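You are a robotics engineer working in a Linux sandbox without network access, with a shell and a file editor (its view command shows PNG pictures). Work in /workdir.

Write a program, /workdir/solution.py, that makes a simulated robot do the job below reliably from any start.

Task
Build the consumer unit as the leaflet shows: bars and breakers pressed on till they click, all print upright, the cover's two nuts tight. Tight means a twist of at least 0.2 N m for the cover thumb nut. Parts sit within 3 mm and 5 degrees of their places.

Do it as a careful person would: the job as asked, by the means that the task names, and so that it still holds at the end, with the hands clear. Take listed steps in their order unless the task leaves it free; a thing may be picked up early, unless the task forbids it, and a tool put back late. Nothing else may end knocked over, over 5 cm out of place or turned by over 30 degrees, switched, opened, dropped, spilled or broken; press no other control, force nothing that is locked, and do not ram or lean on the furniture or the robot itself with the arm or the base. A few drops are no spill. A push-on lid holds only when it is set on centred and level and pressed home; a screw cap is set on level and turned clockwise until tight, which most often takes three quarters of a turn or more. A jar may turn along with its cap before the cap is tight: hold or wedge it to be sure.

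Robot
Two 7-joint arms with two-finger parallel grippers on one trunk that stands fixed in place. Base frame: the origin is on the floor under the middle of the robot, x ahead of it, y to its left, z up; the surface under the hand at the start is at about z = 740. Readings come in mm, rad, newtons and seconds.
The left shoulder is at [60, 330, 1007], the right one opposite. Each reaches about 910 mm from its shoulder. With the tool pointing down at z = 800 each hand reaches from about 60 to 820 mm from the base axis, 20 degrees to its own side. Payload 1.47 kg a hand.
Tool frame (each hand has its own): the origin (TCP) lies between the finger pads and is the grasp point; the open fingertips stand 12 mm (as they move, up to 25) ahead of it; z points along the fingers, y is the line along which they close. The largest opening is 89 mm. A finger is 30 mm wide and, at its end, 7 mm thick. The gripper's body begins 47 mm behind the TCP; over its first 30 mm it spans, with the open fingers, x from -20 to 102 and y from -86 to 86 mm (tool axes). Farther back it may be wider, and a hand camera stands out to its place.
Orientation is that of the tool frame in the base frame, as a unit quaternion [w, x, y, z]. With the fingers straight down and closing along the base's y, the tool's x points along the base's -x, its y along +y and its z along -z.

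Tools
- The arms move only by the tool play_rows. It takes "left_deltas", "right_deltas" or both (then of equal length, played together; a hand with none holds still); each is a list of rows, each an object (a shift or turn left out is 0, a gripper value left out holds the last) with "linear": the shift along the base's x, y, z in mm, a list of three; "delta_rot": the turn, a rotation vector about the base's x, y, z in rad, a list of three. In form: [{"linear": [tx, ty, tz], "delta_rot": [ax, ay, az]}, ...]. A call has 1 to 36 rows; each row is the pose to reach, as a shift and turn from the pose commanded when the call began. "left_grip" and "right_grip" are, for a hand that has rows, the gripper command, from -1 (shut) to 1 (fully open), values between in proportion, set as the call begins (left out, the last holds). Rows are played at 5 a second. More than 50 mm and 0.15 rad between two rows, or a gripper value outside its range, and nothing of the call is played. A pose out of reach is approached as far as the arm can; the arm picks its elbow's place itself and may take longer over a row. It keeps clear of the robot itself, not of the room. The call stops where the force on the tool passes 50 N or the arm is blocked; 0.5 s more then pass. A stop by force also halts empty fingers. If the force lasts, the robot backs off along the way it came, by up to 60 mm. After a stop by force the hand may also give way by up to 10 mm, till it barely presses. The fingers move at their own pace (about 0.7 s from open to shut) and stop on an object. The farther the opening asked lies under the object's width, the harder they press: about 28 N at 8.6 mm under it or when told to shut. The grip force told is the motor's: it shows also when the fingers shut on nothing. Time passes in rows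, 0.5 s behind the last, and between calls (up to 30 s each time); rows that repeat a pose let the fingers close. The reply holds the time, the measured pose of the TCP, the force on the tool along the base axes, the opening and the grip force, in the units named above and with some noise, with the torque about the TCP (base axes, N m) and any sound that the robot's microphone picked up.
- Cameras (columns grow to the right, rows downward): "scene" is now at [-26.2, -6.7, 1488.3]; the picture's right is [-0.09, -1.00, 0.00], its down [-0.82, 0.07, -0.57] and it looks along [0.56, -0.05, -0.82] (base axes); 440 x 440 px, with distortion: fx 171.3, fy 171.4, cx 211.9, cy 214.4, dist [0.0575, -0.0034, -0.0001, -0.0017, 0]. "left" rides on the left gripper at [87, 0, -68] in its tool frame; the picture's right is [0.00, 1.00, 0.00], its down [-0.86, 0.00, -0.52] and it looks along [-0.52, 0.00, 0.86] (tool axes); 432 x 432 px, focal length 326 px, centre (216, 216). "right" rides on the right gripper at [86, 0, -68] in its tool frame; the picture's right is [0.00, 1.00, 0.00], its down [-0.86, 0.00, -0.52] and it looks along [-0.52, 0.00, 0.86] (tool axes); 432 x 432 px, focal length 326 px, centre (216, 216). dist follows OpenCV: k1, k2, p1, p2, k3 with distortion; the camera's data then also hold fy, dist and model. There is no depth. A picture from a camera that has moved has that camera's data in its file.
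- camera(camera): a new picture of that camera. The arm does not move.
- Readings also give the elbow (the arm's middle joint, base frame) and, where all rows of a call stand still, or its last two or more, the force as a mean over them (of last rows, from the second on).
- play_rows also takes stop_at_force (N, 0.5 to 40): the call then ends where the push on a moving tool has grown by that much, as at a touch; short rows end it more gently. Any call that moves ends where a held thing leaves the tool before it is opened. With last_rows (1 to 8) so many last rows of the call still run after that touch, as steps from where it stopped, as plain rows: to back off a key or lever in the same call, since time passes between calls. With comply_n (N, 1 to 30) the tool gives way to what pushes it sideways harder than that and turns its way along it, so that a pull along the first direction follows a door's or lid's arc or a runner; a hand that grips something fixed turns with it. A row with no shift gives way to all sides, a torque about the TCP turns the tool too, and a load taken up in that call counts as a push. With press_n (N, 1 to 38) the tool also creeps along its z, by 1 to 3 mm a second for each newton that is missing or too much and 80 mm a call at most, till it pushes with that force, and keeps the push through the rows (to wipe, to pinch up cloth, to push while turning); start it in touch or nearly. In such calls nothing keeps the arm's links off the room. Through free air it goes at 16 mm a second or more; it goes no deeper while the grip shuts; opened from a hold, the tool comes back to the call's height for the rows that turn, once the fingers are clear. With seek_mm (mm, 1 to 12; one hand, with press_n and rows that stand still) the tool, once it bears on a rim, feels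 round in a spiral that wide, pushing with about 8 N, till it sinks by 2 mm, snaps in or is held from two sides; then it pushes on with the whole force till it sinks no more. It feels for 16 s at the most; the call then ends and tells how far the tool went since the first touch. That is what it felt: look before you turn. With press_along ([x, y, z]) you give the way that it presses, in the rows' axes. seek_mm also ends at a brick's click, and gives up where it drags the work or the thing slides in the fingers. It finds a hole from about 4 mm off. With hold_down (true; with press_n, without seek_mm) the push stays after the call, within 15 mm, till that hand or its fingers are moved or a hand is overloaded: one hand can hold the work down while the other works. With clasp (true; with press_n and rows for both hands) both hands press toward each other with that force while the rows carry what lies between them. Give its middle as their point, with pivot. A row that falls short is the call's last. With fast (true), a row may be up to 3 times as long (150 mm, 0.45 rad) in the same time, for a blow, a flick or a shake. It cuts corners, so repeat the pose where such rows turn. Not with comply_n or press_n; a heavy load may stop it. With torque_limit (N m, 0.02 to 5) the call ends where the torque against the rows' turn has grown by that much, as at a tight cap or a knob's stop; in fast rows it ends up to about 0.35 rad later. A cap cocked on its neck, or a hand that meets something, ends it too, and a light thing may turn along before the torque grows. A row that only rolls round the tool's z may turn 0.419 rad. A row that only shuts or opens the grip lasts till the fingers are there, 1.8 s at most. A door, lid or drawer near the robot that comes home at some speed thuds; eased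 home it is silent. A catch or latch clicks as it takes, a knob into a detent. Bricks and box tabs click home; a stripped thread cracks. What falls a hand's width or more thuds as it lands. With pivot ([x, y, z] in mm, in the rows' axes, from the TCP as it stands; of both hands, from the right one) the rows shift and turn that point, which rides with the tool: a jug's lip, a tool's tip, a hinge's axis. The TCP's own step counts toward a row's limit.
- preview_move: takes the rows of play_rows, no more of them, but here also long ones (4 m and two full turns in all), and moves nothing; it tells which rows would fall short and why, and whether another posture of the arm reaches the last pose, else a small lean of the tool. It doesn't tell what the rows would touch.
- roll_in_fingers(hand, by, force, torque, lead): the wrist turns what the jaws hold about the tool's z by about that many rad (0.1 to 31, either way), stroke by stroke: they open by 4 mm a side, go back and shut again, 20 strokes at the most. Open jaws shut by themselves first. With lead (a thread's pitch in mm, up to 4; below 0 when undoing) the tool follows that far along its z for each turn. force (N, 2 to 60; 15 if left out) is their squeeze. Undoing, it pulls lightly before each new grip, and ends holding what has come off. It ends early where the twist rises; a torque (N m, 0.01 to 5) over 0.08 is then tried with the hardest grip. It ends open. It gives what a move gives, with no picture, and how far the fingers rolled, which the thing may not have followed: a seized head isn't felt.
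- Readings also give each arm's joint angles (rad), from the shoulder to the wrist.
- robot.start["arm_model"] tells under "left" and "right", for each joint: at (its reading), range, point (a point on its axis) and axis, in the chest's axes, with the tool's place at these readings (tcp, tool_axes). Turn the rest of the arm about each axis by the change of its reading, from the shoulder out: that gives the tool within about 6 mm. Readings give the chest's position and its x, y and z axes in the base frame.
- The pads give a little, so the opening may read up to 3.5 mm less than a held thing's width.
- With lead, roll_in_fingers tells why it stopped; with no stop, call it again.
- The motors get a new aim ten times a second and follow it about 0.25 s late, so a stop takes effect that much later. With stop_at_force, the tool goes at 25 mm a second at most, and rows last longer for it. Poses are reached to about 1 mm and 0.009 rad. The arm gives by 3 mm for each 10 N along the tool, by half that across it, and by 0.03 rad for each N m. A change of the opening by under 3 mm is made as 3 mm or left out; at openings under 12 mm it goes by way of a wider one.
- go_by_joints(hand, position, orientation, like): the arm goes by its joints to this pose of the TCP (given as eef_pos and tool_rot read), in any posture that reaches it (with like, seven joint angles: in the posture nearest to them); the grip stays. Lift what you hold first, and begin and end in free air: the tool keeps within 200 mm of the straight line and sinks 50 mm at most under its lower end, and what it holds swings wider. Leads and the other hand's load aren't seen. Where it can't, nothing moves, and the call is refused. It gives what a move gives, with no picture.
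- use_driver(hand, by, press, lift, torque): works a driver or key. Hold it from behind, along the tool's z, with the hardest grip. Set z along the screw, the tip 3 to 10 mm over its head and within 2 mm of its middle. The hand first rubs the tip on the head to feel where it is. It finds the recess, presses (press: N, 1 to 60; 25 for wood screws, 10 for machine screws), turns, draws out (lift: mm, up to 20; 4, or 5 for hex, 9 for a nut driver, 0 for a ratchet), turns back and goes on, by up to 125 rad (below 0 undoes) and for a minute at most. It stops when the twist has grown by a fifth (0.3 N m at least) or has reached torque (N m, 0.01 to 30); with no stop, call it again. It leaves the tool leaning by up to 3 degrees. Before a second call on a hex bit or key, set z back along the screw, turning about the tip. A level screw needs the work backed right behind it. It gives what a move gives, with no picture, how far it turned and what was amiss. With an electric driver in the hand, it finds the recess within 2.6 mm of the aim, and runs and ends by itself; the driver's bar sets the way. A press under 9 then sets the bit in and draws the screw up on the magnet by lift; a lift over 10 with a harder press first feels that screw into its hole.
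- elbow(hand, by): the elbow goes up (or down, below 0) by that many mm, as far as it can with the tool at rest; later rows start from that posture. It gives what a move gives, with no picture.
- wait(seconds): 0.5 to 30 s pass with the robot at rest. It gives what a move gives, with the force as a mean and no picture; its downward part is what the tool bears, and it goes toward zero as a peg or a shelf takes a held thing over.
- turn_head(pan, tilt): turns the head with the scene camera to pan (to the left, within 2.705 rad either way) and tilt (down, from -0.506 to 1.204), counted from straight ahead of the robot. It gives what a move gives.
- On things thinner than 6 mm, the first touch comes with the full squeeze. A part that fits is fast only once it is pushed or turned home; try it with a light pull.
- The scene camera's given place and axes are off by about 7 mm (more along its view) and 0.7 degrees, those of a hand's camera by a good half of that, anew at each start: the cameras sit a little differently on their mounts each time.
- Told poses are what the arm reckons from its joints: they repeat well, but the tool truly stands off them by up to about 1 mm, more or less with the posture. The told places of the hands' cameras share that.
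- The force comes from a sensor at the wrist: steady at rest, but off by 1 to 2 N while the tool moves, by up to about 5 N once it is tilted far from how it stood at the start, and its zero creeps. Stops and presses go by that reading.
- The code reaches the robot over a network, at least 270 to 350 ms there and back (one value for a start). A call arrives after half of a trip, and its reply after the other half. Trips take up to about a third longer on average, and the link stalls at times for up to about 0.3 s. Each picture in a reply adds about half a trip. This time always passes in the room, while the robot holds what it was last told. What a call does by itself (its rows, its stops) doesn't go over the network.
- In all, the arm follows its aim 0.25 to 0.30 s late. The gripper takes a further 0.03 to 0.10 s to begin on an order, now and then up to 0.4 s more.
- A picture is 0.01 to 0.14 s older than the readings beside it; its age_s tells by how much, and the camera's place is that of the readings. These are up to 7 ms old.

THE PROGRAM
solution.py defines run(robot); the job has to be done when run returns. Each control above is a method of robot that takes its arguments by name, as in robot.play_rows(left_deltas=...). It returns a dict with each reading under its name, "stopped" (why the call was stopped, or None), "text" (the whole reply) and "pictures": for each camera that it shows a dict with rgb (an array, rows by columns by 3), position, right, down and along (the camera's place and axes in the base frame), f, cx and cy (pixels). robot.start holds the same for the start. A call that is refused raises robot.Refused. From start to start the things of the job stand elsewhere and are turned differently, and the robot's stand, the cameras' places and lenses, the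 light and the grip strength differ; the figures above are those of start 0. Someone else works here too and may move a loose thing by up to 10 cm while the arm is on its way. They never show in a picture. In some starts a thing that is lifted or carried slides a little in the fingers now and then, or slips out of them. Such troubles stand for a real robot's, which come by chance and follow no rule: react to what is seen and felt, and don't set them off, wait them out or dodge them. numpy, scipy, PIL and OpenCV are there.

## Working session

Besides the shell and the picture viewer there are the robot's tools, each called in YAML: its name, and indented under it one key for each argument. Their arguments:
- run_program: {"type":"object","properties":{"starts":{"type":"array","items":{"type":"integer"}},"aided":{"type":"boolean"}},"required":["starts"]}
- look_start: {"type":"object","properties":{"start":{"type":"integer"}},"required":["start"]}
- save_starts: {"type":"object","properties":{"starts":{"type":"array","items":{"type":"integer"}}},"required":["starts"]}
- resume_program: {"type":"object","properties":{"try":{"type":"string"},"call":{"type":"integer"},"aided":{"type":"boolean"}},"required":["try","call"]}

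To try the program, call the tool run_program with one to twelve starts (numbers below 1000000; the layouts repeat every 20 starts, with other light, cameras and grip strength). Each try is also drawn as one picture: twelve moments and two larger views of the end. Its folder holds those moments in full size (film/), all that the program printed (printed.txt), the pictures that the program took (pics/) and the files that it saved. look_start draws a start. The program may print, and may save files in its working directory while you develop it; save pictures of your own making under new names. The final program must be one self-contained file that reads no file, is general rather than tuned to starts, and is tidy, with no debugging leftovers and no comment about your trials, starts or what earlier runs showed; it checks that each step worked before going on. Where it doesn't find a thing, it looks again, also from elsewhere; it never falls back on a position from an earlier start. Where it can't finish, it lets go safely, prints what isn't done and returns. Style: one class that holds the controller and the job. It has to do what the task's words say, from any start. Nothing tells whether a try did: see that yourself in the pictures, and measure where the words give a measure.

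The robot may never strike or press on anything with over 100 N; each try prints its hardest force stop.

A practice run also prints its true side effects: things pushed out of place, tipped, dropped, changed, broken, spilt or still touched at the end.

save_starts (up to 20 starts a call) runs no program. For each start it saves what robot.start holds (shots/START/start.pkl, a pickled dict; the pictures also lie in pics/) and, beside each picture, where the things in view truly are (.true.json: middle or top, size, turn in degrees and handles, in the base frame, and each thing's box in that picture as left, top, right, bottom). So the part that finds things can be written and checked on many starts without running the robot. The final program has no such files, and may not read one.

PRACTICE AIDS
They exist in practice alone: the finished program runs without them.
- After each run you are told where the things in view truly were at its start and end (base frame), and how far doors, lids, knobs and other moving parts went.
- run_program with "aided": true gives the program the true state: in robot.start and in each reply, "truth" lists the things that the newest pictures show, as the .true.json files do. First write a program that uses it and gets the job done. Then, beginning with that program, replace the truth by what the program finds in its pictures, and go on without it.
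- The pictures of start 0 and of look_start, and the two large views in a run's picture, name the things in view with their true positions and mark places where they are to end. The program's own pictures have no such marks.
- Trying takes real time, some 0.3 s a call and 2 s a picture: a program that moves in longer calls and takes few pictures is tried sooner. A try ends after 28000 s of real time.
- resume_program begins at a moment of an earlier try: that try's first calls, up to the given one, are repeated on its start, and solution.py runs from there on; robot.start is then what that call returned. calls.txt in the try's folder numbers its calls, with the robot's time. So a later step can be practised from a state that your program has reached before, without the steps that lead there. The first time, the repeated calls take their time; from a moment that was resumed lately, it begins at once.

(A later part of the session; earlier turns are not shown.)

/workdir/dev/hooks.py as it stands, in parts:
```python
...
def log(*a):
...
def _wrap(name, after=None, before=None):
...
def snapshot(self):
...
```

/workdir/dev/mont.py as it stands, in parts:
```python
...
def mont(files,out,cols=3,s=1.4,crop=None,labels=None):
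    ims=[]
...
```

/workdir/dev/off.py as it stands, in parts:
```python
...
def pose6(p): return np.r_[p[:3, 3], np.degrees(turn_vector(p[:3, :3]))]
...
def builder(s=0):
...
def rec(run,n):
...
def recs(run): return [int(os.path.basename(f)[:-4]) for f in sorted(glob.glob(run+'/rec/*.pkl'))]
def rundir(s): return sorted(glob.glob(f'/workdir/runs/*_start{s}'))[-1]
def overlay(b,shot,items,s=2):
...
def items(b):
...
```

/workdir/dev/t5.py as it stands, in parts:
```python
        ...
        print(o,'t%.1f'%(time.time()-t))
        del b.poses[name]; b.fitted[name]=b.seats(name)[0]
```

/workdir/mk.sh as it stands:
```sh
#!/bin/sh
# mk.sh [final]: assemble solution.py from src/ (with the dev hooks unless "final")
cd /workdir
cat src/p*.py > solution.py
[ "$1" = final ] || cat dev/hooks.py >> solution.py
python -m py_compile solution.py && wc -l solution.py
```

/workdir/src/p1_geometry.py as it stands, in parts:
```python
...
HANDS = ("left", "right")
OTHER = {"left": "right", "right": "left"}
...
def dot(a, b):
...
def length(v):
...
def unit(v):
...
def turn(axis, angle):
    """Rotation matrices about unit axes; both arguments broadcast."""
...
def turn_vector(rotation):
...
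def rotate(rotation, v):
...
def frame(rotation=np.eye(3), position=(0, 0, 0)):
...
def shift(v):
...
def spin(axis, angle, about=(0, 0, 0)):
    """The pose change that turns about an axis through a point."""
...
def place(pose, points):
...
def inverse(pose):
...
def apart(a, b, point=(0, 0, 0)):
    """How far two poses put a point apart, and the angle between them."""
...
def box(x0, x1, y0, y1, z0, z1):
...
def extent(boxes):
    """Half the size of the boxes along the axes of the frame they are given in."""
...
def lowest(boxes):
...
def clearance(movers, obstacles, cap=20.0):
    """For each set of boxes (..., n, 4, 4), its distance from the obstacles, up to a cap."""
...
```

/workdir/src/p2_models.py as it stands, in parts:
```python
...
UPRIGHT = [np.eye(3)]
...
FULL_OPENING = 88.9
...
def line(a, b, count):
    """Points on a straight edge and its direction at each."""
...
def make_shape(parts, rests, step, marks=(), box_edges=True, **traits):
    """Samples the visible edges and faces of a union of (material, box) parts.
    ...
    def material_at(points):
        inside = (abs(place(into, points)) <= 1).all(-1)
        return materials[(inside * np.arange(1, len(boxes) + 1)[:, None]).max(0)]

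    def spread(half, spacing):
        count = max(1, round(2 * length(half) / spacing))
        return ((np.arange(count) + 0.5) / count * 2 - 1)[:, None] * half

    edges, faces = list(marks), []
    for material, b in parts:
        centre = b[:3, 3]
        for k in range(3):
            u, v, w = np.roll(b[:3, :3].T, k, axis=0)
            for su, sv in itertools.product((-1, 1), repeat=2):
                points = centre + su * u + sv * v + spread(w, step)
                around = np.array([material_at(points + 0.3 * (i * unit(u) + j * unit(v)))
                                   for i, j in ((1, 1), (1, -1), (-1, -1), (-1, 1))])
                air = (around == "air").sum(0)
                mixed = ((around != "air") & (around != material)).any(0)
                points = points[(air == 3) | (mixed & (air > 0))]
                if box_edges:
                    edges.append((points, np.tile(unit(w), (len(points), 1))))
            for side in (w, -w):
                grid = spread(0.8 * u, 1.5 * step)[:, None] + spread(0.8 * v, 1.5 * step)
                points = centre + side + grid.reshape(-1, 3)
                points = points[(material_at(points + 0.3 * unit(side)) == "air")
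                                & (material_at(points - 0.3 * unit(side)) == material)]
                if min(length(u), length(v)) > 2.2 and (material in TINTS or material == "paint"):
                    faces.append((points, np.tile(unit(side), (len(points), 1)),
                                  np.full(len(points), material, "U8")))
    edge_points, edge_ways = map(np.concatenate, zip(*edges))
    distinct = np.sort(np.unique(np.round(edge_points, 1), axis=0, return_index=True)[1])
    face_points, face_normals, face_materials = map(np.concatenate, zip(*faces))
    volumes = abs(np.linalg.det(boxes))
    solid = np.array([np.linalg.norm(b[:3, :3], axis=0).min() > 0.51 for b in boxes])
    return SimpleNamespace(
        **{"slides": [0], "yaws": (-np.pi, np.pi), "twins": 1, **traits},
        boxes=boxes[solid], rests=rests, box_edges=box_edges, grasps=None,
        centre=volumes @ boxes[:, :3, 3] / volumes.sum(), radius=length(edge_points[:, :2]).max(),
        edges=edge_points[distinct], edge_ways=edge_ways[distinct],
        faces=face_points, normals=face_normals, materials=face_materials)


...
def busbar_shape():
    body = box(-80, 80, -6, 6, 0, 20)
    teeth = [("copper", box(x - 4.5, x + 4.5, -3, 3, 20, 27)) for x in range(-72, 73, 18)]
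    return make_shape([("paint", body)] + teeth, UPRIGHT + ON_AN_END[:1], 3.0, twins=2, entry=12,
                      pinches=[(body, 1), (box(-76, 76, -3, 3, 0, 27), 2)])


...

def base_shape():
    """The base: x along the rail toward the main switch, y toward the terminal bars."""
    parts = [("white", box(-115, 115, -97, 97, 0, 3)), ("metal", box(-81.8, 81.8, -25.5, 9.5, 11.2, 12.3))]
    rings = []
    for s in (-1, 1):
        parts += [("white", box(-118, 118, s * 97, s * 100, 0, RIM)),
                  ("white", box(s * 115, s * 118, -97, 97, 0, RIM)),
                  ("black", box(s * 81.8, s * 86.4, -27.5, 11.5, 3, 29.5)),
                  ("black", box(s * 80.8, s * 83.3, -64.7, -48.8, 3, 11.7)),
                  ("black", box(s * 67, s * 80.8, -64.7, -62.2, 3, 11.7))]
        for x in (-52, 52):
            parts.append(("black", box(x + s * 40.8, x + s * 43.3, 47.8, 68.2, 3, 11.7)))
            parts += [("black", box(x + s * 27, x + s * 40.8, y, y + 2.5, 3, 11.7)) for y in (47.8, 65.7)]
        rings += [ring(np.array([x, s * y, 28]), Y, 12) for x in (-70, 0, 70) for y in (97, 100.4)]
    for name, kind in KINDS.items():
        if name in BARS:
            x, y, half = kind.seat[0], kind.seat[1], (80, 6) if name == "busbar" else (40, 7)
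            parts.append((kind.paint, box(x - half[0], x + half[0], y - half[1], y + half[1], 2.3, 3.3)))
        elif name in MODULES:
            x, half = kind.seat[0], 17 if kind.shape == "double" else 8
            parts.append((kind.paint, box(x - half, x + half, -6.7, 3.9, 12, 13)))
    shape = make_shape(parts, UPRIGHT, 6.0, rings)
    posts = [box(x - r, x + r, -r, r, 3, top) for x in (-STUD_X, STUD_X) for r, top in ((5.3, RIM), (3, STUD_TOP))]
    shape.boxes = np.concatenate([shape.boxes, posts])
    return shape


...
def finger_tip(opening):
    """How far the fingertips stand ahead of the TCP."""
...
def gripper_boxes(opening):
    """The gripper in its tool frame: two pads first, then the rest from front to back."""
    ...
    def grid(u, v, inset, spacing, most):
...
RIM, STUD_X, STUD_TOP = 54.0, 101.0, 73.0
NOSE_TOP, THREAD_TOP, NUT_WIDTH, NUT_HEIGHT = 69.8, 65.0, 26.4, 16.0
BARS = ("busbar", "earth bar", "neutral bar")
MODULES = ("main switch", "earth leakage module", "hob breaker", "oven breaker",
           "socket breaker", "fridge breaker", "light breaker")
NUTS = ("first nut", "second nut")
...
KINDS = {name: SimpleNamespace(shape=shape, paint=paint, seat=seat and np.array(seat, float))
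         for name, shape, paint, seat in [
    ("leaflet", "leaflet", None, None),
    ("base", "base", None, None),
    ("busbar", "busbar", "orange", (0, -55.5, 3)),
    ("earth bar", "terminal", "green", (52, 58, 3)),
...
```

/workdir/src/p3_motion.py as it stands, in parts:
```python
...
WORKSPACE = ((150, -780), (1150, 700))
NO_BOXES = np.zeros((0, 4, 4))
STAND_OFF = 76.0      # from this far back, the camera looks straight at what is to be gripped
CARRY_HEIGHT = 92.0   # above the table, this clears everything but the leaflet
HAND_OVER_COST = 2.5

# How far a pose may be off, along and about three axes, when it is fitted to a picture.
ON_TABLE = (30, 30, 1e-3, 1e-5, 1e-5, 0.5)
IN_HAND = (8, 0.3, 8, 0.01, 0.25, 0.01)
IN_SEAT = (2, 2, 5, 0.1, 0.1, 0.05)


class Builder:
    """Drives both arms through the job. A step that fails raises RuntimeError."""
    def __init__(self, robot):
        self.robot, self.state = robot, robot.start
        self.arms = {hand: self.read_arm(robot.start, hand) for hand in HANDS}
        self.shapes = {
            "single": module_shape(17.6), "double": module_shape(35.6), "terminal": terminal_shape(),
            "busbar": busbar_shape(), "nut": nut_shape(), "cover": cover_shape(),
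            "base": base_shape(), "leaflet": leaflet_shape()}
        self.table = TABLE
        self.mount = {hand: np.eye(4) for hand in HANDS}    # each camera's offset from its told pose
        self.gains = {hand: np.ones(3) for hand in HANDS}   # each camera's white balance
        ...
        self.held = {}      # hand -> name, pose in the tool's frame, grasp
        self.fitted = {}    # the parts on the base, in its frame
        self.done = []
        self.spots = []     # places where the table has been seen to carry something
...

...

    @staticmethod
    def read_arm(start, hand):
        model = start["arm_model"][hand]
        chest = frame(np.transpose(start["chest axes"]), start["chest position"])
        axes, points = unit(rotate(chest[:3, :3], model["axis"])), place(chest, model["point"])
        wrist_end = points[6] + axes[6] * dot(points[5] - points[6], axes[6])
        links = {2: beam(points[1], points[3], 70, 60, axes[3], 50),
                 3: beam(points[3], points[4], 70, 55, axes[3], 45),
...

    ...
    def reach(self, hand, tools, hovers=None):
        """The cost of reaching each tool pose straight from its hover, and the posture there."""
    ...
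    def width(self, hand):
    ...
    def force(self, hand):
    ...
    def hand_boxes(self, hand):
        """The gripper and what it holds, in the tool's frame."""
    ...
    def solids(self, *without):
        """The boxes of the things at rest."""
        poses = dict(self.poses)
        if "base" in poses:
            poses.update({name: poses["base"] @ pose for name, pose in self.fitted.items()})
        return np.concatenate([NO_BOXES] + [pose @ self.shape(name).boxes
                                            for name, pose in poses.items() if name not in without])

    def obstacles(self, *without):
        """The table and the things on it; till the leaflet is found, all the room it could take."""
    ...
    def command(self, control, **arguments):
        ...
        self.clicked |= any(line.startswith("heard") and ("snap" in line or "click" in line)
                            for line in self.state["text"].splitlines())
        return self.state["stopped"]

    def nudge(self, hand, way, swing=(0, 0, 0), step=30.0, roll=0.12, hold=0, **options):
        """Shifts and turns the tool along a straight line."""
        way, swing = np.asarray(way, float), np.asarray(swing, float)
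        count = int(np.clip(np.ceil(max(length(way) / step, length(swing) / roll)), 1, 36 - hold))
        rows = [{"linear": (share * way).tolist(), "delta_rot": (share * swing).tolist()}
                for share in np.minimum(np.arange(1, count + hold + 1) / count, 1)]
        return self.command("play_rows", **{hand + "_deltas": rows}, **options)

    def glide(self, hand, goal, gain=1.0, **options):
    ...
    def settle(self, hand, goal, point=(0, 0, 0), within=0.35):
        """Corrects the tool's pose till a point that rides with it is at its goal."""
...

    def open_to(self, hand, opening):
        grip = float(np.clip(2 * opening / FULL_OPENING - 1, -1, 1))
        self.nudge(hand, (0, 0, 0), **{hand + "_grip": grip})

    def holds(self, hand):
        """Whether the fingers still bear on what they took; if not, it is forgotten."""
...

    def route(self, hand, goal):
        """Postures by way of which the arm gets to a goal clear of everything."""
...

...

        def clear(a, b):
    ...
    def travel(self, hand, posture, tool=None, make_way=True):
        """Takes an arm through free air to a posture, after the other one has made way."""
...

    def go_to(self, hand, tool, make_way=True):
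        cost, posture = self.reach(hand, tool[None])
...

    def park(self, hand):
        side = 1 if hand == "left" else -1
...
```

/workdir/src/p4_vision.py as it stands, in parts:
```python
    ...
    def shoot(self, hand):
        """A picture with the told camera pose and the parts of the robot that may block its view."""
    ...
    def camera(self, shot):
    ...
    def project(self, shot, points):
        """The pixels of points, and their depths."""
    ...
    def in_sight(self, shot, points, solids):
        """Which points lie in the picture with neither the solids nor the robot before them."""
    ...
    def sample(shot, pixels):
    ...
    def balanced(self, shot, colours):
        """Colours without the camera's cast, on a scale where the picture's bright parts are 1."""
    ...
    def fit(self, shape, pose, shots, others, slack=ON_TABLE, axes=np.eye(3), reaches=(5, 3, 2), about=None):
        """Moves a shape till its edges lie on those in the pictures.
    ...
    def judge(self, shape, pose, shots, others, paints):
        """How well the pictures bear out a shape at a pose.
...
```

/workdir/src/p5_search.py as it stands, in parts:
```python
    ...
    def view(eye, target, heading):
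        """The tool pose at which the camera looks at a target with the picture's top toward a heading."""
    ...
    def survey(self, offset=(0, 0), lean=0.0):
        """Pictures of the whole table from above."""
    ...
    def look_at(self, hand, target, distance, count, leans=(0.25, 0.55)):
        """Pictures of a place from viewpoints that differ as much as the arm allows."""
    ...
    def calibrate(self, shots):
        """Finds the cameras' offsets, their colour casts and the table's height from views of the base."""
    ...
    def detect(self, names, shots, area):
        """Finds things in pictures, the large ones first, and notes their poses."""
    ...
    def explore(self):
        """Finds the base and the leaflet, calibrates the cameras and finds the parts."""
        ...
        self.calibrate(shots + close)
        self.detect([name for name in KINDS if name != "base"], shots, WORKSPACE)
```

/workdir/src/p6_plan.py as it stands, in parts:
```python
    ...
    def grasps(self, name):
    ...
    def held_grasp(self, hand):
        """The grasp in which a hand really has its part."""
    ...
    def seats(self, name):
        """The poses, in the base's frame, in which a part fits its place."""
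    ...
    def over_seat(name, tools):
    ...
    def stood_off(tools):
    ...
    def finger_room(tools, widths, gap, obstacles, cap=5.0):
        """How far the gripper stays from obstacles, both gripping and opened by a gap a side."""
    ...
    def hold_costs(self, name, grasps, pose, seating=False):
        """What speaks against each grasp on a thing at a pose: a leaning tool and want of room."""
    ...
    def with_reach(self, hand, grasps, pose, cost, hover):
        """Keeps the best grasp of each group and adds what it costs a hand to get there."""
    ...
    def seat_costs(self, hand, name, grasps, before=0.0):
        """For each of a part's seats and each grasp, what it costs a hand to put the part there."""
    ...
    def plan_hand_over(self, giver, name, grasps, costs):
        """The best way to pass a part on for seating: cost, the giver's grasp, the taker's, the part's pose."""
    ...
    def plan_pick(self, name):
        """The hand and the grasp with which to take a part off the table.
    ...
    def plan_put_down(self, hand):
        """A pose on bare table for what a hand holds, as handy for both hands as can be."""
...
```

```bash
cd /workdir; python - <<'EOF'
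p='/workdir/src/p2_models.py'; s=open(p).read()
s=s.replace("(box(-76, 76, -3, 3, 0, 27), 2)","(box(-76, 76, -5, 5, 0, 27), 2)")
s=s.replace("boxes=boxes[solid], rests=rests,","parts=parts, boxes=boxes[solid], rests=rests,")
s=s.replace('''def base_shape():
    """The base: x along the rail toward the main switch, y toward the terminal bars."""''','''def base_shape(added=()):
    """The base and the parts added to it: x runs toward the main switch, y toward the terminal bars."""''')
s=s.replace("shape = make_shape(parts, UPRIGHT, 6.0, rings)","shape = make_shape(parts + list(added), UPRIGHT, 6.0, rings)")
open(p,'w').write(s)
p='/workdir/src/p3_motion.py'; s=open(p).read()
s=s.replace('''        self.fitted = {}    # the parts on the base, in its frame
''','''        self.lost = {}      # where things were before they went missing
''')
s=s.replace('''        poses = dict(self.poses)
        if "base" in poses:
            poses.update({name: poses["base"] @ pose for name, pose in self.fitted.items()})
        return np.concatenate([NO_BOXES] + [pose @ self.shape(name).boxes
                                            for name, pose in poses.items() if name not in without])
''','''        return np.concatenate([NO_BOXES] + [pose @ self.shape(name).boxes
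                                            for name, pose in self.poses.items() if name not in without])
''')
old=s[s.index("    def holds("):s.index("    def route(")]
s=s.replace(old,'''    def check_grips(self):
        """Raises if a part has left the fingers, and notes where to look for it."""
        for hand, held in list(self.held.items()):
            if abs(self.width(hand) - held.grasp.widths[0] + 1) > 4:
                self.lost[held.name] = self.tool(hand)[:3, 3]
                del self.held[hand]
                raise RuntimeError("it slipped out of the fingers")

''')
s=s.replace('''                            for line in self.state["text"].splitlines())
''','''                            for line in self.state["text"].splitlines())
        self.check_grips()
''')
s=s.replace('''step=30.0, roll=0.12, hold=0, **options):
        """Shifts and turns the tool along a straight line."""''','''step=30.0, roll=0.12, delay=0, hold=0, **options):
        """Shifts and turns the tool along a straight line, with still rows before and after."""''')
s=s.replace("1, 36 - hold))","1, 36 - delay - hold))")
s=s.replace("np.minimum(np.arange(1, count + hold + 1) / count, 1)]","np.clip(np.arange(1 - delay, count + hold + 1) / count, 0, 1)]")
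s=s.replace('''    def open_to(self, hand, opening):
        grip = float(np.clip(2 * opening / FULL_OPENING - 1, -1, 1))
        self.nudge(hand, (0, 0, 0), **{hand + "_grip": grip})
''','''    @staticmethod
    def grip(hand, opening):
        return {hand + "_grip": float(np.clip(2 * opening / FULL_OPENING - 1, -1, 1))}

    def open_to(self, hand, opening):
        self.nudge(hand, (0, 0, 0), **self.grip(hand, opening))
''')
old=s[s.index("    def go_to("):s.index("    def park(")]
s=s.replace(old,'''    def go_to(self, hand, tool, onward=None, make_way=True):
        """Travels to a tool pose, in a posture from which the arm can glide on to another."""
        cost, posture = self.reach(hand, tool[None]) if onward is None else self.reach(hand, onward[None], tool[None])
        if not np.isfinite(cost[0]):
            raise RuntimeError("a pose is out of reach")
        self.travel(hand, posture[0], tool, make_way)

''')
open(p,'w').write(s)
p='/workdir/src/p5_search.py'; s=open(p).read()
s=s.replace('''        self.detect([name for name in KINDS if name != "base"], shots, WORKSPACE)
''','''        self.detect([name for name in KINDS if name != "base"], shots, WORKSPACE)

    def search(self):
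        """Looks for the lost things where they were, and then all over the table."""
        for name, point in list(self.lost.items()):
            target = np.array([point[0], point[1], self.table])
            free = [hand for hand in HANDS if hand not in self.held]
            hand = min(free, key=lambda h: length(self.arms[h].points[0] - target))
            if name not in self.poses:
                self.open_to(hand, FULL_OPENING)
                shots = self.look_at(hand, target, 340, 3, leans=(0.1, 0.35))
                self.detect([name], shots, (target[:2] - 220, target[:2] + 220))
        for offset, lean in (((0, 0), 0.0), ((-20, 60), 0.3)):
            missing = [name for name in self.lost if name not in self.poses]
            if missing:
                self.detect(missing, self.survey(offset, lean), WORKSPACE)
        self.lost.clear()

    def others(self, name):
        """The boxes of all things but one, at rest or in a hand."""
        return np.concatenate([self.solids(name)] + [self.tool(hand) @ held.pose @ self.shape(held.name).boxes
                                                     for hand, held in self.held.items() if held.name != name])

    def measure(self, name, guesses, shot, slack, axes=np.eye(3), about=None):
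        """Fits a thing to a close picture from one guess after another, till a fit is good.

        Gives the best pose, its score and the share of the thing that is in view.
        """
        shape, paint, others, best = self.shape(name), KINDS[name].paint, self.others(name), (None, -1, 0)
        for guess in guesses:
            pose = self.fit(shape, guess, [shot], others, slack, axes, (8, 5, 3, 2, 2), about)
            share, edges, match = self.judge(shape, pose, [shot], others, [paint])
            if edges * match[paint] > best[1]:
                best = pose, edges * match[paint], share
            if best[1] > GOOD_FIT:
                break
        return best

    def recheck(self, shot, wanted):
        """Refits a thing and its neighbours to a close picture; what is gone counts as lost."""
        centre = self.poses[wanted][:3, 3]
        for name, old in list(self.poses.items()):
            radius = self.shape(name).radius
            if name != "leaflet" and length(old[:3, 3] - centre) < radius + 90:
                pose, score, share = self.measure(name, [old], shot, ON_TABLE)
                if name != wanted and share < (0.6 if radius < 100 else 0.3):
                    continue
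                if score > POOR_FIT:
                    self.poses[name] = pose
                else:
                    self.lost[name] = self.poses.pop(name)[:3, 3]
        if self.lost:
            raise RuntimeError(", ".join(self.lost) + " no longer in place")

    def measure_held(self, hand, shot, slack=IN_HAND):
        """The pose of the part in a hand as a picture shows it; the part may have slid."""
        held, tool = self.held[hand], self.tool(hand)
        slides = [frame(turn(Y, angle), (x, 0, z)) for angle in (0, 0.15, -0.15) for x in (0, 5, -5) for z in (0, 5)]
        pose, score, _ = self.measure(held.name, tool @ slides @ held.pose, shot, slack, tool[:3, :3],
                                      held.grasp.contacts[0])
        if score < POOR_FIT:
            raise RuntimeError("it cannot be made out in the fingers")
        return pose
''')
open(p,'w').write(s)
p='/workdir/src/p3_motion.py'; s=open(p).read()
s=s.replace("IN_SEAT = (2, 2, 5, 0.1, 0.1, 0.05)\n","IN_SEAT = (2, 2, 5, 0.1, 0.1, 0.05)\nIN_THE_AIR = (5, 5, 5, 0.1, 0.1, 0.1)\nGOOD_FIT, POOR_FIT = 0.4, 0.15\n")
s=s.replace("HAND_OVER_COST = 2.5\n","HAND_OVER_COST = 2.5\nTIGHT = 0.3           # N m\n")
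open(p,'w').write(s)
EOF
cat > src/p7_job.py <<'EOF'

    # ------------------------------------------------------------ handling the parts

    def close_on(self, hand, tool, width):
        """Glides from the stand-off to a tool pose, feeling its way, and grips."""
        back = dot(tool[:3, 3] - self.tool(hand)[:3, 3], tool[:3, 2])
        self.glide(hand, tool @ shift(-0.9 * back * Z))
        self.glide(hand, tool, stop_at_force=7, step=5)
        if apart(self.tool(hand), tool)[0] > 2.5:
            self.nudge(hand, -back * tool[:3, 2])
            raise RuntimeError("the fingers met something")
        self.settle(hand, tool, within=1.0)
        opening = self.width(hand)
        self.open_to(hand, 0)
        if abs(self.width(hand) - width + 1) > 3:
            self.open_to(hand, opening)
            self.nudge(hand, -back * tool[:3, 2])
            raise RuntimeError("the fingers did not close on it")

    def let_go(self, hand, gap=2.5):
        """Opens the fingers a little; gives the part's name and pose."""
        held = self.held.pop(hand)
        pose = self.tool(hand) @ held.pose
        self.open_to(hand, held.grasp.widths[0] + 2 * gap)
        return held.name, pose

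    def pick(self, name):
        hand, grasp = self.plan_pick(name)
        planned, gaps = self.poses[name] @ grasp.tools, (8, 5, 2.5)
        rooms = np.array([self.finger_room(planned, grasp.widths, gap, self.solids(name), 3)[0] for gap in gaps])
        self.open_to(hand, grasp.widths[0] + 2 * gaps[np.argmax(rooms >= rooms[-1] - 0.1)])
        self.go_to(hand, self.stood_off(planned[0]), planned[0])
        self.recheck(self.shoot(hand), name)
        tool = self.poses[name] @ grasp.tools[0]
        distance, angle = apart(tool, planned[0])
        if distance > 12 or angle > 0.2 or not np.isfinite(self.hold_costs(name, grasp, self.poses[name])[0]):
            raise RuntimeError("it has to be taken in another way")
        self.close_on(hand, tool, grasp.widths[0])
        del self.poses[name]
        self.held[hand] = SimpleNamespace(name=name, pose=inverse(grasp.tools[0]), grasp=grasp)
        self.nudge(hand, CARRY_HEIGHT * Z, step=15)
        self.held[hand].pose = inverse(self.tool(hand)) @ self.measure_held(hand, self.shoot(hand))

    def hand_over(self, giver, grasp, pose):
        taker, held = OTHER[giver], self.held[giver]
        self.open_to(taker, grasp.widths[0] + 12)
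        self.go_to(giver, pose @ inverse(held.pose))
        tool = self.tool(giver) @ held.pose @ grasp.tools[0]
        self.go_to(taker, self.stood_off(tool), tool, make_way=False)
        seen = self.measure_held(giver, self.shoot(taker), IN_THE_AIR)
        tool, boxes = seen @ grasp.tools, self.tool(giver) @ gripper_boxes(self.width(giver))
        if self.finger_room(tool, grasp.widths, 6, boxes)[0] < 0:
            held.pose = inverse(self.tool(giver)) @ seen
            raise RuntimeError("it has slid into the way")
        self.close_on(taker, tool[0], grasp.widths[0])
        self.held[taker] = SimpleNamespace(name=held.name, pose=inverse(grasp.tools[0]), grasp=grasp)
        self.let_go(giver, gap=5)
        self.nudge(giver, -STAND_OFF * self.tool(giver)[:3, 2])
        self.held[taker].pose = inverse(self.tool(taker)) @ self.measure_held(taker, self.shoot(taker))

    def put_down(self, hand):
        tool = self.plan_put_down(hand) @ inverse(self.held[hand].pose)
        self.go_to(hand, shift(CARRY_HEIGHT * Z) @ tool, tool)
        self.glide(hand, shift(-2 * Z) @ tool, stop_at_force=3, step=5)
        name, self.poses[name] = self.let_go(hand, gap=4)
        self.poses[name][2, 3] += self.table - lowest(self.poses[name] @ self.shape(name).boxes)
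        self.nudge(hand, CARRY_HEIGHT * Z)

    def pass_on(self, hand):
        """Takes a held part to its place, or to the other hand, or back to the table."""
        name, grasp = self.held[hand].name, self.held_grasp(hand)
        costs, meeting = self.seat_costs(hand, name, grasp)[:, 0], [np.inf]
        if name in BARS + MODULES and costs.min() > HAND_OVER_COST + 3:
            meeting = self.plan_hand_over(hand, name, grasp, np.zeros(1))
        if meeting[0] + 1 < costs.min():
            self.hand_over(hand, *meeting[2:])
        elif np.isfinite(costs.min()):
            self.seat(hand, self.seats(name)[costs.argmin()])
        else:
            self.put_down(hand)

    # ------------------------------------------------------------ building

    def seat(self, hand, seat):
        """Lowers the held part to its place, steered by pictures of it and the base, and leaves it there."""
        held = self.held[hand]
        name, entry = held.name, self.shape(held.name).entry * Z
        aside = -3 * X * (name in MODULES)

        def goal(offset=0 * Z):
            return self.poses["base"] @ shift(offset) @ seat @ inverse(held.pose)

        def look():
            shot = self.shoot(hand)
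            held.pose = inverse(self.tool(hand)) @ self.measure_held(hand, shot)
            self.recheck(shot, "base")
            if not np.isfinite(self.hold_costs(name, self.held_grasp(hand), self.poses["base"] @ seat, True)[0]):
                raise RuntimeError("it has slid too far in the fingers")

        self.go_to(hand, self.over_seat(name, goal(aside)), goal())
        look()
        self.settle(hand, self.over_seat(name, goal(aside)), held.pose[:3, 3], within=1.2)
        if self.glide(hand, goal(aside + entry), stop_at_force=7, step=5):
            raise RuntimeError("it met something on its way down")
        look()
        self.settle(hand, goal(entry), held.pose[:3, 3])
        self.clicked, unloaded = False, self.force(hand)
        self.glide(hand, goal(-2 * Z), stop_at_force=5, step=3)
        if name in BARS + MODULES:
            self.press(hand, goal(), unloaded)
            if not self.clicked:
                raise RuntimeError("it does not click")
        elif self.tool(hand)[2, 3] - goal()[2, 3] > 2.5:
            raise RuntimeError("it does not go down to its place")
        self.ease_off(hand, unloaded)
        self.let_go(hand)
        self.placed = name, seat
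        self.glide(hand, self.over_seat(name, self.tool(hand)), step=15)
        self.confirm(hand, name, seat)

    def press(self, hand, goal, unloaded):
        """Pushes straight down, a little harder each time, till there is a click."""
        for _ in range(16):
            load = self.force(hand) - unloaded
            if self.clicked or load[2] > 43:
                break
            drift = (goal[:3, 3] - self.tool(hand)[:3, 3]) * (1, 1, 0)
            self.nudge(hand, 0.5 * drift + 0.08 * load * (1, 1, 0) - min(3.0, (46 - load[2]) / 3) * Z, hold=2)

    def ease_off(self, hand, unloaded):
        """Gives way till the tool barely pushes."""
        for _ in range(5):
            load = self.force(hand) - unloaded
            if length(load) < 5:
                break
            self.nudge(hand, load * (0.12, 0.12, 0.3), step=4, hold=2)

    def confirm(self, hand, name, seat):
        shot = self.shoot(hand)
        self.poses[name] = self.poses["base"] @ seat
        self.recheck(shot, "base")
        self.poses.pop(name)
        pose, score, _ = self.measure(name, [self.poses["base"] @ seat], shot, IN_SEAT)
        self.offset = inverse(self.poses["base"] @ seat) @ pose
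        if name in NUTS:
            self.tighten(name)
        self.add(name)

    def add(self, name):
        self.done.append(name)
        self.shapes["base"] = base_shape([
            (KINDS[part].paint if material == "paint" else material, shift(KINDS[part].seat) @ b)
            for part in self.done if part not in NUTS for material, b in self.shape(part).parts])

    def tighten(self, name):
        """Turns a nut down its stud in short strokes, with the fingers set off to clear the modules."""
        half, outward = 0.68, np.sign(KINDS[name].seat[0]) * X
        stud = KINDS[name].seat * (1, 1, 0) + (RIM + 9.5 + finger_tip(NUT_WIDTH)) * Z
        holds = frame(turn(Z, [0, np.pi]) @ turn(X, np.pi), stud + 10 * outward)
        strokes = spin(Z, [half, 0, -half], stud) @ holds[:, None]
        tools = self.poses["base"] @ strokes
        plans = []
        for hand, flip in itertools.product(HANDS, range(2)):
            cost, postures = self.reach(hand, tools[flip], shift(50 * Z) @ tools[flip])
            if clearance(tools[flip][:, None] @ gripper_boxes(NUT_WIDTH + 6), self.obstacles("base")).min() > 3:
                plans.append((cost.sum() + 5 * np.ptp(postures[:, 6]), hand, flip))
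        _, hand, flip = min(plans)
        self.open_to(hand, NUT_WIDTH + 6)
        self.go_to(hand, shift(50 * Z) @ tools[flip, 1], tools[flip, 1])
        self.recheck(self.shoot(hand), "base")
        first, middle, last = self.poses["base"] @ strokes[flip]
        axis = place(inverse(holds[flip]), stud)
        self.settle(hand, shift(50 * Z) @ middle, within=0.8)
        if self.glide(hand, middle, stop_at_force=7, step=5):
            raise RuntimeError("the fingers met something")
        for _ in range(50):
            self.twist(hand, first, axis, NUT_WIDTH + 5, fast=True, roll=0.35)
            stopped = self.twist(hand, shift(-Z) @ last, axis, 0, torque_limit=TIGHT, roll=0.14)
            if stopped:
                break
        self.open_to(hand, NUT_WIDTH + 5)
        self.twist(hand, middle, axis, NUT_WIDTH + 5)
        self.nudge(hand, 60 * Z)
        self.shoot(hand)

    def twist(self, hand, goal, point, opening, **options):
        """Sets the fingers, then turns the tool to a goal about a point that rides with it."""
        now = self.tool(hand)
        return self.nudge(hand, place(goal, point) - place(now, point), turn_vector(goal[:3, :3] @ now[:3, :3].T),
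                          delay=3, pivot=(now[:3, :3] @ point).tolist(), **self.grip(hand, opening), **options)

    def back_off(self):
        """Lifts the hands clear of the things on the table."""
        for hand in HANDS:
            rise = self.table + CARRY_HEIGHT - lowest(self.tool(hand) @ self.hand_boxes(hand))
            if rise > 10:
                self.nudge(hand, rise * Z, step=15)

    def install(self, name):
        """Works on a part till it is in place; gives the last trouble if that fails."""
        troubles = []
        for _ in range(30):
            if name in self.done or len(troubles) > 8:
                break
            try:
                if troubles:
                    self.back_off()
                holder = next((hand for hand, held in self.held.items() if held.name == name), None)
                if self.lost:
                    self.search()
                elif holder:
                    self.pass_on(holder)
                elif name in self.poses:
                    self.pick(name)
                else:
                    raise RuntimeError("it was not found")
            except (RuntimeError, self.robot.Refused) as trouble:
                troubles.append(str(trouble))
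        return troubles

    def build(self):
        if "base" not in self.poses:
            self.explore()
        for name in BARS + MODULES + ("cover",) + NUTS:
            troubles = self.install(name)
            if name not in self.done:
                print(f"Not done: {name} ({troubles[-1:]}) and what follows it.")
                break
        for hand in HANDS:
            self.park(hand)


def run(robot):
    Builder(robot).build()
EOF
cat > dev/hooks2.py <<'EOF'
def _measured(s, r, t, name, guesses, shot, slack, *a, **k):
    g = guesses[0]; d = inverse(g) @ r[0]
    log('    measure', name, 'score', float(r[1]), 'share', float(r[2]), 'moved', pose6(d), 'cpu', t)
_wrap('measure', _measured)
def _begin(kind):
    def f(s, *a, **k):
        _os.makedirs('snap', exist_ok=True)
        st = snapshot(s); st['state'] = None
        _pickle.dump(st, open('snap/%04d.pkl' % s.robot.n, 'wb'))
        log('==', kind, '@%d' % s.robot.n, *[x for x in a if isinstance(x, str)], [h.name for h in s.held.values()])
    return f
for _n in ('pick', 'pass_on', 'search', 'tighten'): _wrap(_n, before=_begin(_n))
for _n in ('seat', 'hand_over', 'put_down', 'press', 'ease_off', 'confirm'): _wrap(_n, before=lambda s, *a, _n=_n, **k: log(' --', _n, *[x for x in a if isinstance(x, str)], *([a[1][:3, 3]] if _n == 'press' else [])))
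def _planned(s, r, t, name):
    g = r[1]; T = s.poses[name] @ g.tools[0]
    log('    plan', r[0], 'w', float(g.widths[0]), 'lean', float(np.degrees(np.arccos(np.clip(-T[2, 2], -1, 1)))), 'tip', place(g.tools[0], finger_tip(g.widths[0]) * Z), 'cpu', t)
_wrap('plan_pick', _planned)
_wrap('add', lambda s, r, t, name: log('DONE', name, 't', float(s.robot.t)))
def dev_run(p):
    b = Builder(p)
    b.build()
EOF
sed -i 's/del b.poses\[name\]; b.fitted\[name\]=b.seats(name)\[0\]/del b.poses[name]; b.add(name)/; s/    print(.start.,s)/    print("start",s); b.done=[]; b.shapes["base"]=base_shape()/' dev/t5.py
sed -i "s/it=\[(b.shape(n),p) for n,p in b.poses.items()\].*/it=[(b.shape(n),p) for n,p in b.poses.items()]/" dev/off.py
./mk.sh; cd dev; python t5.py 41 42 43 44 45 46 47 48 49 53 | awk '/start/ || /no hand/ || /busbar/ || (/direct inf/ && !/HO/) || /HO [6-9]/ || /HO [1-9][0-9]/ || /direct [3-9]/ || /direct [1-9][0-9]/'
```

```text
1595 solution.py
busbar 3060 542 0.2; earth bar 3886 288 0.1; main switch 8098 338 0.7; hob breaker 5968 314 0.5; cover 546 138 0.1; first nut 2208 1104 0.4; 
start 41
  busbar       l w12 lean  0 tip[ 0.  0. 10.] direct 0.1 t0.7
  earth bar    l w80 lean 15 tip[ 0. -6.  8.] direct inf t0.9
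start 42
  busbar       l w27 lean  0 tip[-43.   0.  14.] direct inf | HO 5.1 w12 lean0 tip[ 0.  0. 10.] at [406. 162. 886.] t1.4
start 43
busbar no hand can get a hold of it
  earth bar    l w80 lean 30 tip[ 0.  6. 11.] direct inf t0.5
start 44
  busbar       r w12 lean  0 tip[ 0.  0. 10.] direct 0.3 t0.4
start 45
  busbar       r w12 lean  0 tip[0. 0. 6.] direct 0.2 t0.6
start 46
  busbar       l w27 lean  0 tip[43.  0. 14.] direct inf | HO 4.9 w12 lean0 tip[ 0.  0. 10.] at [459. 167. 883.] t0.9
start 47
  busbar       l w12 lean  0 tip[ 0.  0. 10.] direct 0.1 t0.4
start 48
  busbar       r w12 lean  0 tip[ 0.  0. 10.] direct 0.2 t0.5
  earth bar    r w80 lean  0 tip[ 0. -6.  8.] direct inf t0.4
start 49
  busbar       r w27 lean  0 tip[-43.   0.  14.] direct inf | HO 4.7 w12 lean0 tip[ 0.  0. 10.] at [454. 158. 886.] t1.0
start 53
  busbar       l w27 lean  0 tip[53.  0. 14.] direct inf | HO 9.1 w12 lean30 tip[11.  0. 14.] at [ 455. -126.  892.] t0.6
  oven breaker l w44 lean 15 tip[ 0. 38. 22.] direct inf t0.3
```

```bash
cd /workdir/dev; cat > t6.py <<'EOF'
from off import *
b=builder()
ims=[]
for s in (41,43,48):
    run=rundir(s); b.__dict__.update(pickle.load(open(run+'/state.pkl','rb')))
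    name='earth bar'; print(s,pose6(b.poses[name]),b.poses[name][:3,2])
    g=b.grasps(name); p=b.poses[name]; pk=b.hold_costs(name,g,p); print(np.isfinite(pk).sum(),pk.min())
    for h in HANDS:
        al=b.with_reach(h,g,p,pk,b.stood_off); print(h,np.isfinite(al).sum(),al.min(),b.plan_hand_over(h,name,g,al)[0],b.seat_costs(h,name,g).min())
    shots=[rec(run,k)[0] for k in recs(run)]
    c=place(p,b.shape(name).centre)
    for sh in shots[:8]:
        u=b.project(sh,c[None])[0][0]
        if (u>70).all() and (u<360).all():
            im=overlay(b,sh,items(b),3); x,y=(u*3).astype(int); ims.append(im[y-200:y+200,x-200:x+200]); break
mont(ims,'/workdir/v/a.png',3,1)
EOF
python t6.py
```

```text
41 [ 308.14 -367.09  739.96    0.      0.    -92.93] [-0. -0.  1.]
6 0.882380649095893
left 2 2.254798595425302 inf 0.17640744303051598
right 4 3.4648342314116327 inf 0.18271759460655385
43 [ 860.9   426.5   739.32    0.     -0.   -119.69] [-0.  0.  1.]
460 0.005044807886974729
left 11 2.05680302111032 inf 0.304700321842001
right 0 inf inf 0.22948197076458365
48 [ 377.29 -385.24  739.79   -0.      0.    -86.82] [ 0. -0.  1.]
15 0.4178175624758921
left 0 inf inf 0.34483273211472143
right 5 0.9276629353303293 inf 0.22477554029525945
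```

View /workdir/v/a.png

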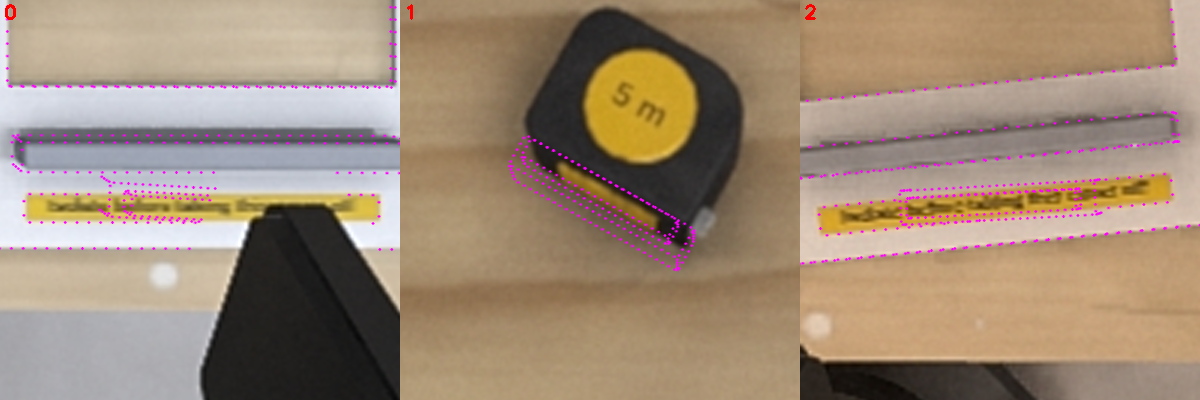

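```bash
cd /workdir; python - <<'EOF'
p='/workdir/src/p2_models.py'; s=open(p).read()
s=s.replace('''    edges, faces = list(marks), []
''','''    def inset(half):
        span = max(length(half) - 1.8, 0)
        return np.linspace(-span, span, 2 + int(span / step))[:, None] * unit(half)

    edges, faces = list(marks), []
''')
s=s.replace('''                grid = spread(0.8 * u, 1.5 * step)[:, None] + spread(0.8 * v, 1.5 * step)
                points = centre + side + grid.reshape(-1, 3)
''','''                points = centre + side + (inset(u)[:, None] + inset(v)).reshape(-1, 3)
''')
s=s.replace('''    def spread(half, spacing):
        count = max(1, round(2 * length(half) / spacing))
''','''    def spread(half):
        count = max(1, round(2 * length(half) / step))
''').replace("spread(w, step)","spread(w)")
open(p,'w').write(s)
EOF
cd dev; cat > det.py <<'EOF'
from off import *
import collections
TN={'busbar':'insulated busbar','earth bar':'earth terminal bar','neutral bar':'neutral terminal bar','cover':'consumer unit cover','base':'consumer unit base','leaflet':'leaflet','first nut':'cover thumb nut','second nut':'cover thumb nut','earth leakage module':'earth leakage module'}
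def tname(n): return TN.get(n,n+' module')
b=builder()
def load(s):
    run=rundir(s); ns=recs(run); R=[rec(run,k) for k in ns[:16]]
    b.__dict__.update(R[-1][1]); b.shapes['base']=base_shape(); shots=[r[0] for r in R]
    T={(t['name'],tuple(t['centre'])):t for r in R for t in r[2]}
    b.calibrate(shots); return shots,list(T.values())
def err(name,pose,T):
    sh=b.shape(name); bx=pose@sh.boxes; lo=(bx[:,:3,3]-extent(bx)).min(0)
    bx=sh.boxes; c=place(pose,((bx[:,:3,3]-extent(bx)).min(0)+(bx[:,:3,3]+extent(bx)).max(0))/2)
    return min([length(c-t['centre']) for t in T if t['name']==tname(name)] or [0])
if __name__=='__main__':
  S=Builder.sightings; allf=[]
  def w(self,*a):
    r=S(self,*a); allf.extend(r); return r
  Builder.sightings=w
  COL=collections.defaultdict(list)
  for s in map(int,sys.argv[1:]):
    shots,T=load(s); allf.clear(); t=time.time()
    b.detect([n for n in KINDS if n!='base'],shots[:8],WORKSPACE); o='%d t%.0f '%(s,time.time()-t)
    for n in KINDS:
        if n in('base','second nut'): continue
        f=[(sc,err(n,p,T)) for sc,m,p in allf if m==n and clearance(p@b.shape(n).boxes,b.solids(*[k for k in KINDS if k==n or k not in('base','cover','leaflet')]))>-2.5]
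        good=sorted([sc for sc,e in f if e<(12 if n=='leaflet' else 4)])[::-1]+[0,0]; bad=max([sc for sc,e in f if e>=(12 if n=='leaflet' else 4)]+[0])
        e=err(n,b.poses[n],T) if n in b.poses else -1
        o+=' %s%s %2.0f/%-2.0f'%('' if 0<=e<(12 if n=='leaflet' else 4) else '***',n[:2]+n.split()[-1][:1],100*good[1 if 'nut' in n else 0],100*bad)
        if 0<=e<4:
            sh=b.shape(n); p=b.poses[n]; F=place(p,sh.faces); N=rotate(p[:3,:3],sh.normals)
            for shot in shots:
                seen=dot(unit(b.camera(shot)[:3,3]-F),N)>.35; seen[seen]=b.in_sight(shot,F[seen],b.solids())
                if seen.any():
                    c=b.balanced(shot,b.sample(shot,b.project(shot,F[seen])[0]))
                    for m,cc,nn in zip(sh.materials[seen],c,N[seen]): COL[KINDS[n].shape,KINDS[n].paint if m=='paint' else m,bool(nn[2]>.5)].append(cc)
    print(o)
  if os.environ.get('COL'):
    for k in sorted(COL):
        c=np.array(COL[k]); v=c.max(1); t=c/v[:,None]; print(k,len(c),np.median(t,0),'sd',t.std(0),'val',np.percentile(v,[10,50,90]))
EOF
COL=1 python det.py 40 41 42 43 44 45 46 47 48 49 53
```

```text
40 t5  lel 58/0  bub 71/19 eab 35/4  neb 20/6  mas 41/13 eam 58/26 hob 76/48 ovb 42/38 sob 38/13 frb 63/37 lib 31/13 coc 48/0  fin 31/15
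41 t5  lel 55/0  bub 54/46 ***eab  0/6  neb 47/6  mas 35/29 eam 63/23 hob 76/62 ovb 48/40 sob 53/15 frb 64/16 lib 33/15 coc 52/17 fin 44/3 
42 t5  lel 44/41 bub 63/33 eab 34/4  ***neb  0/6  mas 43/21 eam 64/33 hob 71/56 ovb 56/38 sob 51/15 frb 71/35 lib 37/8  coc 44/3  fin 38/6 
43 t5  lel 67/19 bub 68/12 ***eab  0/5  neb 32/3  mas 37/14 eam 52/24 hob 69/43 ovb 42/43 sob 48/14 frb 46/23 lib 35/14 coc 68/0  fin 56/3 
44 t5  lel 49/32 ***bub  0/21 eab 43/23 neb 54/8  mas 34/10 eam 58/34 hob 72/41 ovb 45/42 sob 39/17 frb 46/18 lib 26/17 coc 48/0  fin 14/4 
45 t5  lel 63/32 bub 59/41 eab 35/7  neb 59/18 mas 51/24 eam 70/24 hob 91/58 ovb 57/37 sob 56/23 frb 62/32 lib 54/23 coc 47/2  fin 41/33
46 t5  lel 67/0  bub 61/12 eab 40/10 neb 34/7  mas 54/14 eam 52/22 ***hob 63/76 ***ovb  0/38 sob 43/15 frb 53/23 ***lib 17/15 coc 67/7  fin 46/16
47 t5  lel 51/0  bub 27/14 eab 28/12 neb 59/6  mas 55/23 eam 73/26 hob 85/47 ovb 61/42 sob 63/16 frb 71/38 lib 43/14 coc 60/9  fin 54/17
48 t5  lel 66/34 bub 71/25 ***eab  0/5  neb 35/4  mas 36/21 eam 70/26 hob 70/52 ovb 52/36 sob 48/22 frb 65/32 lib 50/22 coc 62/15 fin 54/31
49 t5  lel 38/22 bub 72/15 eab 31/5  neb 37/5  mas 43/23 eam 62/22 hob 67/40 ovb 28/38 sob 50/8  frb 51/27 lib 31/8  coc 56/5  fin 35/3 
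53 t5  lel 67/3  bub 75/20 eab 53/12 neb 55/8  mas 56/20 eam 64/24 hob 77/40 ovb 51/41 sob 51/19 frb 66/44 lib 50/19 coc 60/7  fin 69/10
('busbar', 'orange', False) 2358 [1.   0.51 0.2 ] sd [0.   0.12 0.17] val [0.33 0.47 0.61]
('busbar', 'orange', True) 4084 [1.   0.58 0.33] sd [0.   0.05 0.09] val [0.75 0.97 1.09]
('cover', np.str_('white'), True) 17008 [0.98 0.99 1.  ] sd [0.02 0.01 0.01] val [0.78 1.   1.12]
('cover', np.str_('yellow'), True) 1038 [1.   0.88 0.44] sd [0.   0.02 0.12] val [0.83 0.93 1.02]
('double', 'red', False) 412 [1.   0.46 0.37] sd [0.   0.19 0.19] val [0.29 0.43 0.58]
('double', 'red', True) 175 [1.   0.43 0.39] sd [0.   0.14 0.14] val [0.68 0.77 0.87]
('double', np.str_('white'), False) 5908 [1.   0.95 0.88] sd [0.   0.04 0.08] val [0.36 0.54 0.76]
('double', np.str_('white'), True) 10003 [0.99 1.   1.  ] sd [0.01 0.01 0.01] val [0.9  1.01 1.12]
('double', 'yellow', False) 664 [1.   0.81 0.28] sd [0.   0.05 0.2 ] val [0.37 0.53 0.72]
('double', 'yellow', True) 218 [1.   0.86 0.32] sd [0.   0.03 0.12] val [0.76 0.91 1.06]
('leaflet', np.str_('white'), True) 3345 [1.   0.98 0.96] sd [0.02 0.05 0.08] val [0.54 0.88 1.02]
('leaflet', np.str_('wood'), True) 2443 [1.   0.89 0.71] sd [0.   0.02 0.04] val [0.61 0.75 0.88]
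('nut', np.str_('black'), True) 236 [1.   0.56 0.01] sd [0.   0.2  0.11] val [0.08 0.16 0.34]
('nut', np.str_('brass'), False) 1534 [1.   0.75 0.35] sd [0.   0.06 0.14] val [0.4  0.48 0.69]
('nut', np.str_('brass'), True) 2129 [1.   0.8  0.38] sd [0.   0.07 0.1 ] val [0.44 0.59 0.92]
('single', 'black', False) 221 [1.   0.91 0.78] sd [0.   0.06 0.14] val [0.13 0.3  0.45]
('single', 'black', True) 117 [1.   0.96 0.95] sd [0.02 0.05 0.12] val [0.19 0.3  0.42]
('single', 'blue', False) 281 [0.78 0.81 1.  ] sd [0.21 0.14 0.06] val [0.25 0.41 0.65]
('single', 'blue', True) 186 [0.48 0.61 1.  ] sd [0.14 0.09 0.01] val [0.59 0.69 0.82]
('single', 'green', False) 228 [0.85 1.   0.67] sd [0.18 0.02 0.16] val [0.26 0.38 0.7 ]
('single', 'green', True) 180 [0.6  1.   0.64] sd [0.12 0.   0.08] val [0.51 0.61 0.74]
('single', 'orange', False) 297 [1.   0.65 0.42] sd [0.   0.12 0.2 ] val [0.35 0.5  0.68]
('single', 'orange', True) 223 [1.   0.61 0.36] sd [0.   0.06 0.11] val [0.77 0.92 1.06]
('single', 'purple', False) 235 [0.97 0.76 1.  ] sd [0.08 0.16 0.08] val [0.29 0.43 0.6 ]
('single', 'purple', True) 210 [0.8  0.59 1.  ] sd [0.08 0.12 0.02] val [0.53 0.64 0.78]
('single', np.str_('white'), False) 6212 [1.   0.95 0.86] sd [0.03 0.04 0.08] val [0.36 0.52 0.7 ]
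('single', np.str_('white'), True) 22192 [0.99 1.   1.  ] sd [0.01 0.01 0.02] val [0.91 1.03 1.16]
('terminal', 'blue', False) 520 [0.83 0.8  1.  ] sd [0.24 0.14 0.15] val [0.21 0.34 0.53]
('terminal', 'blue', True) 1878 [0.45 0.6  1.  ] sd [0.08 0.05 0.  ] val [0.72 0.84 0.93]
('terminal', np.str_('brass'), False) 585 [1.   0.8  0.48] sd [0.01 0.07 0.2 ] val [0.33 0.46 0.65]
('terminal', np.str_('brass'), True) 1513 [1.   0.87 0.53] sd [0.03 0.07 0.11] val [0.57 0.9  1.19]
('terminal', 'green', False) 747 [0.65 1.   0.49] sd [0.2  0.02 0.13] val [0.23 0.3  0.45]
('terminal', 'green', True) 1692 [0.54 1.   0.62] sd [0.09 0.   0.05] val [0.64 0.71 0.77]
```

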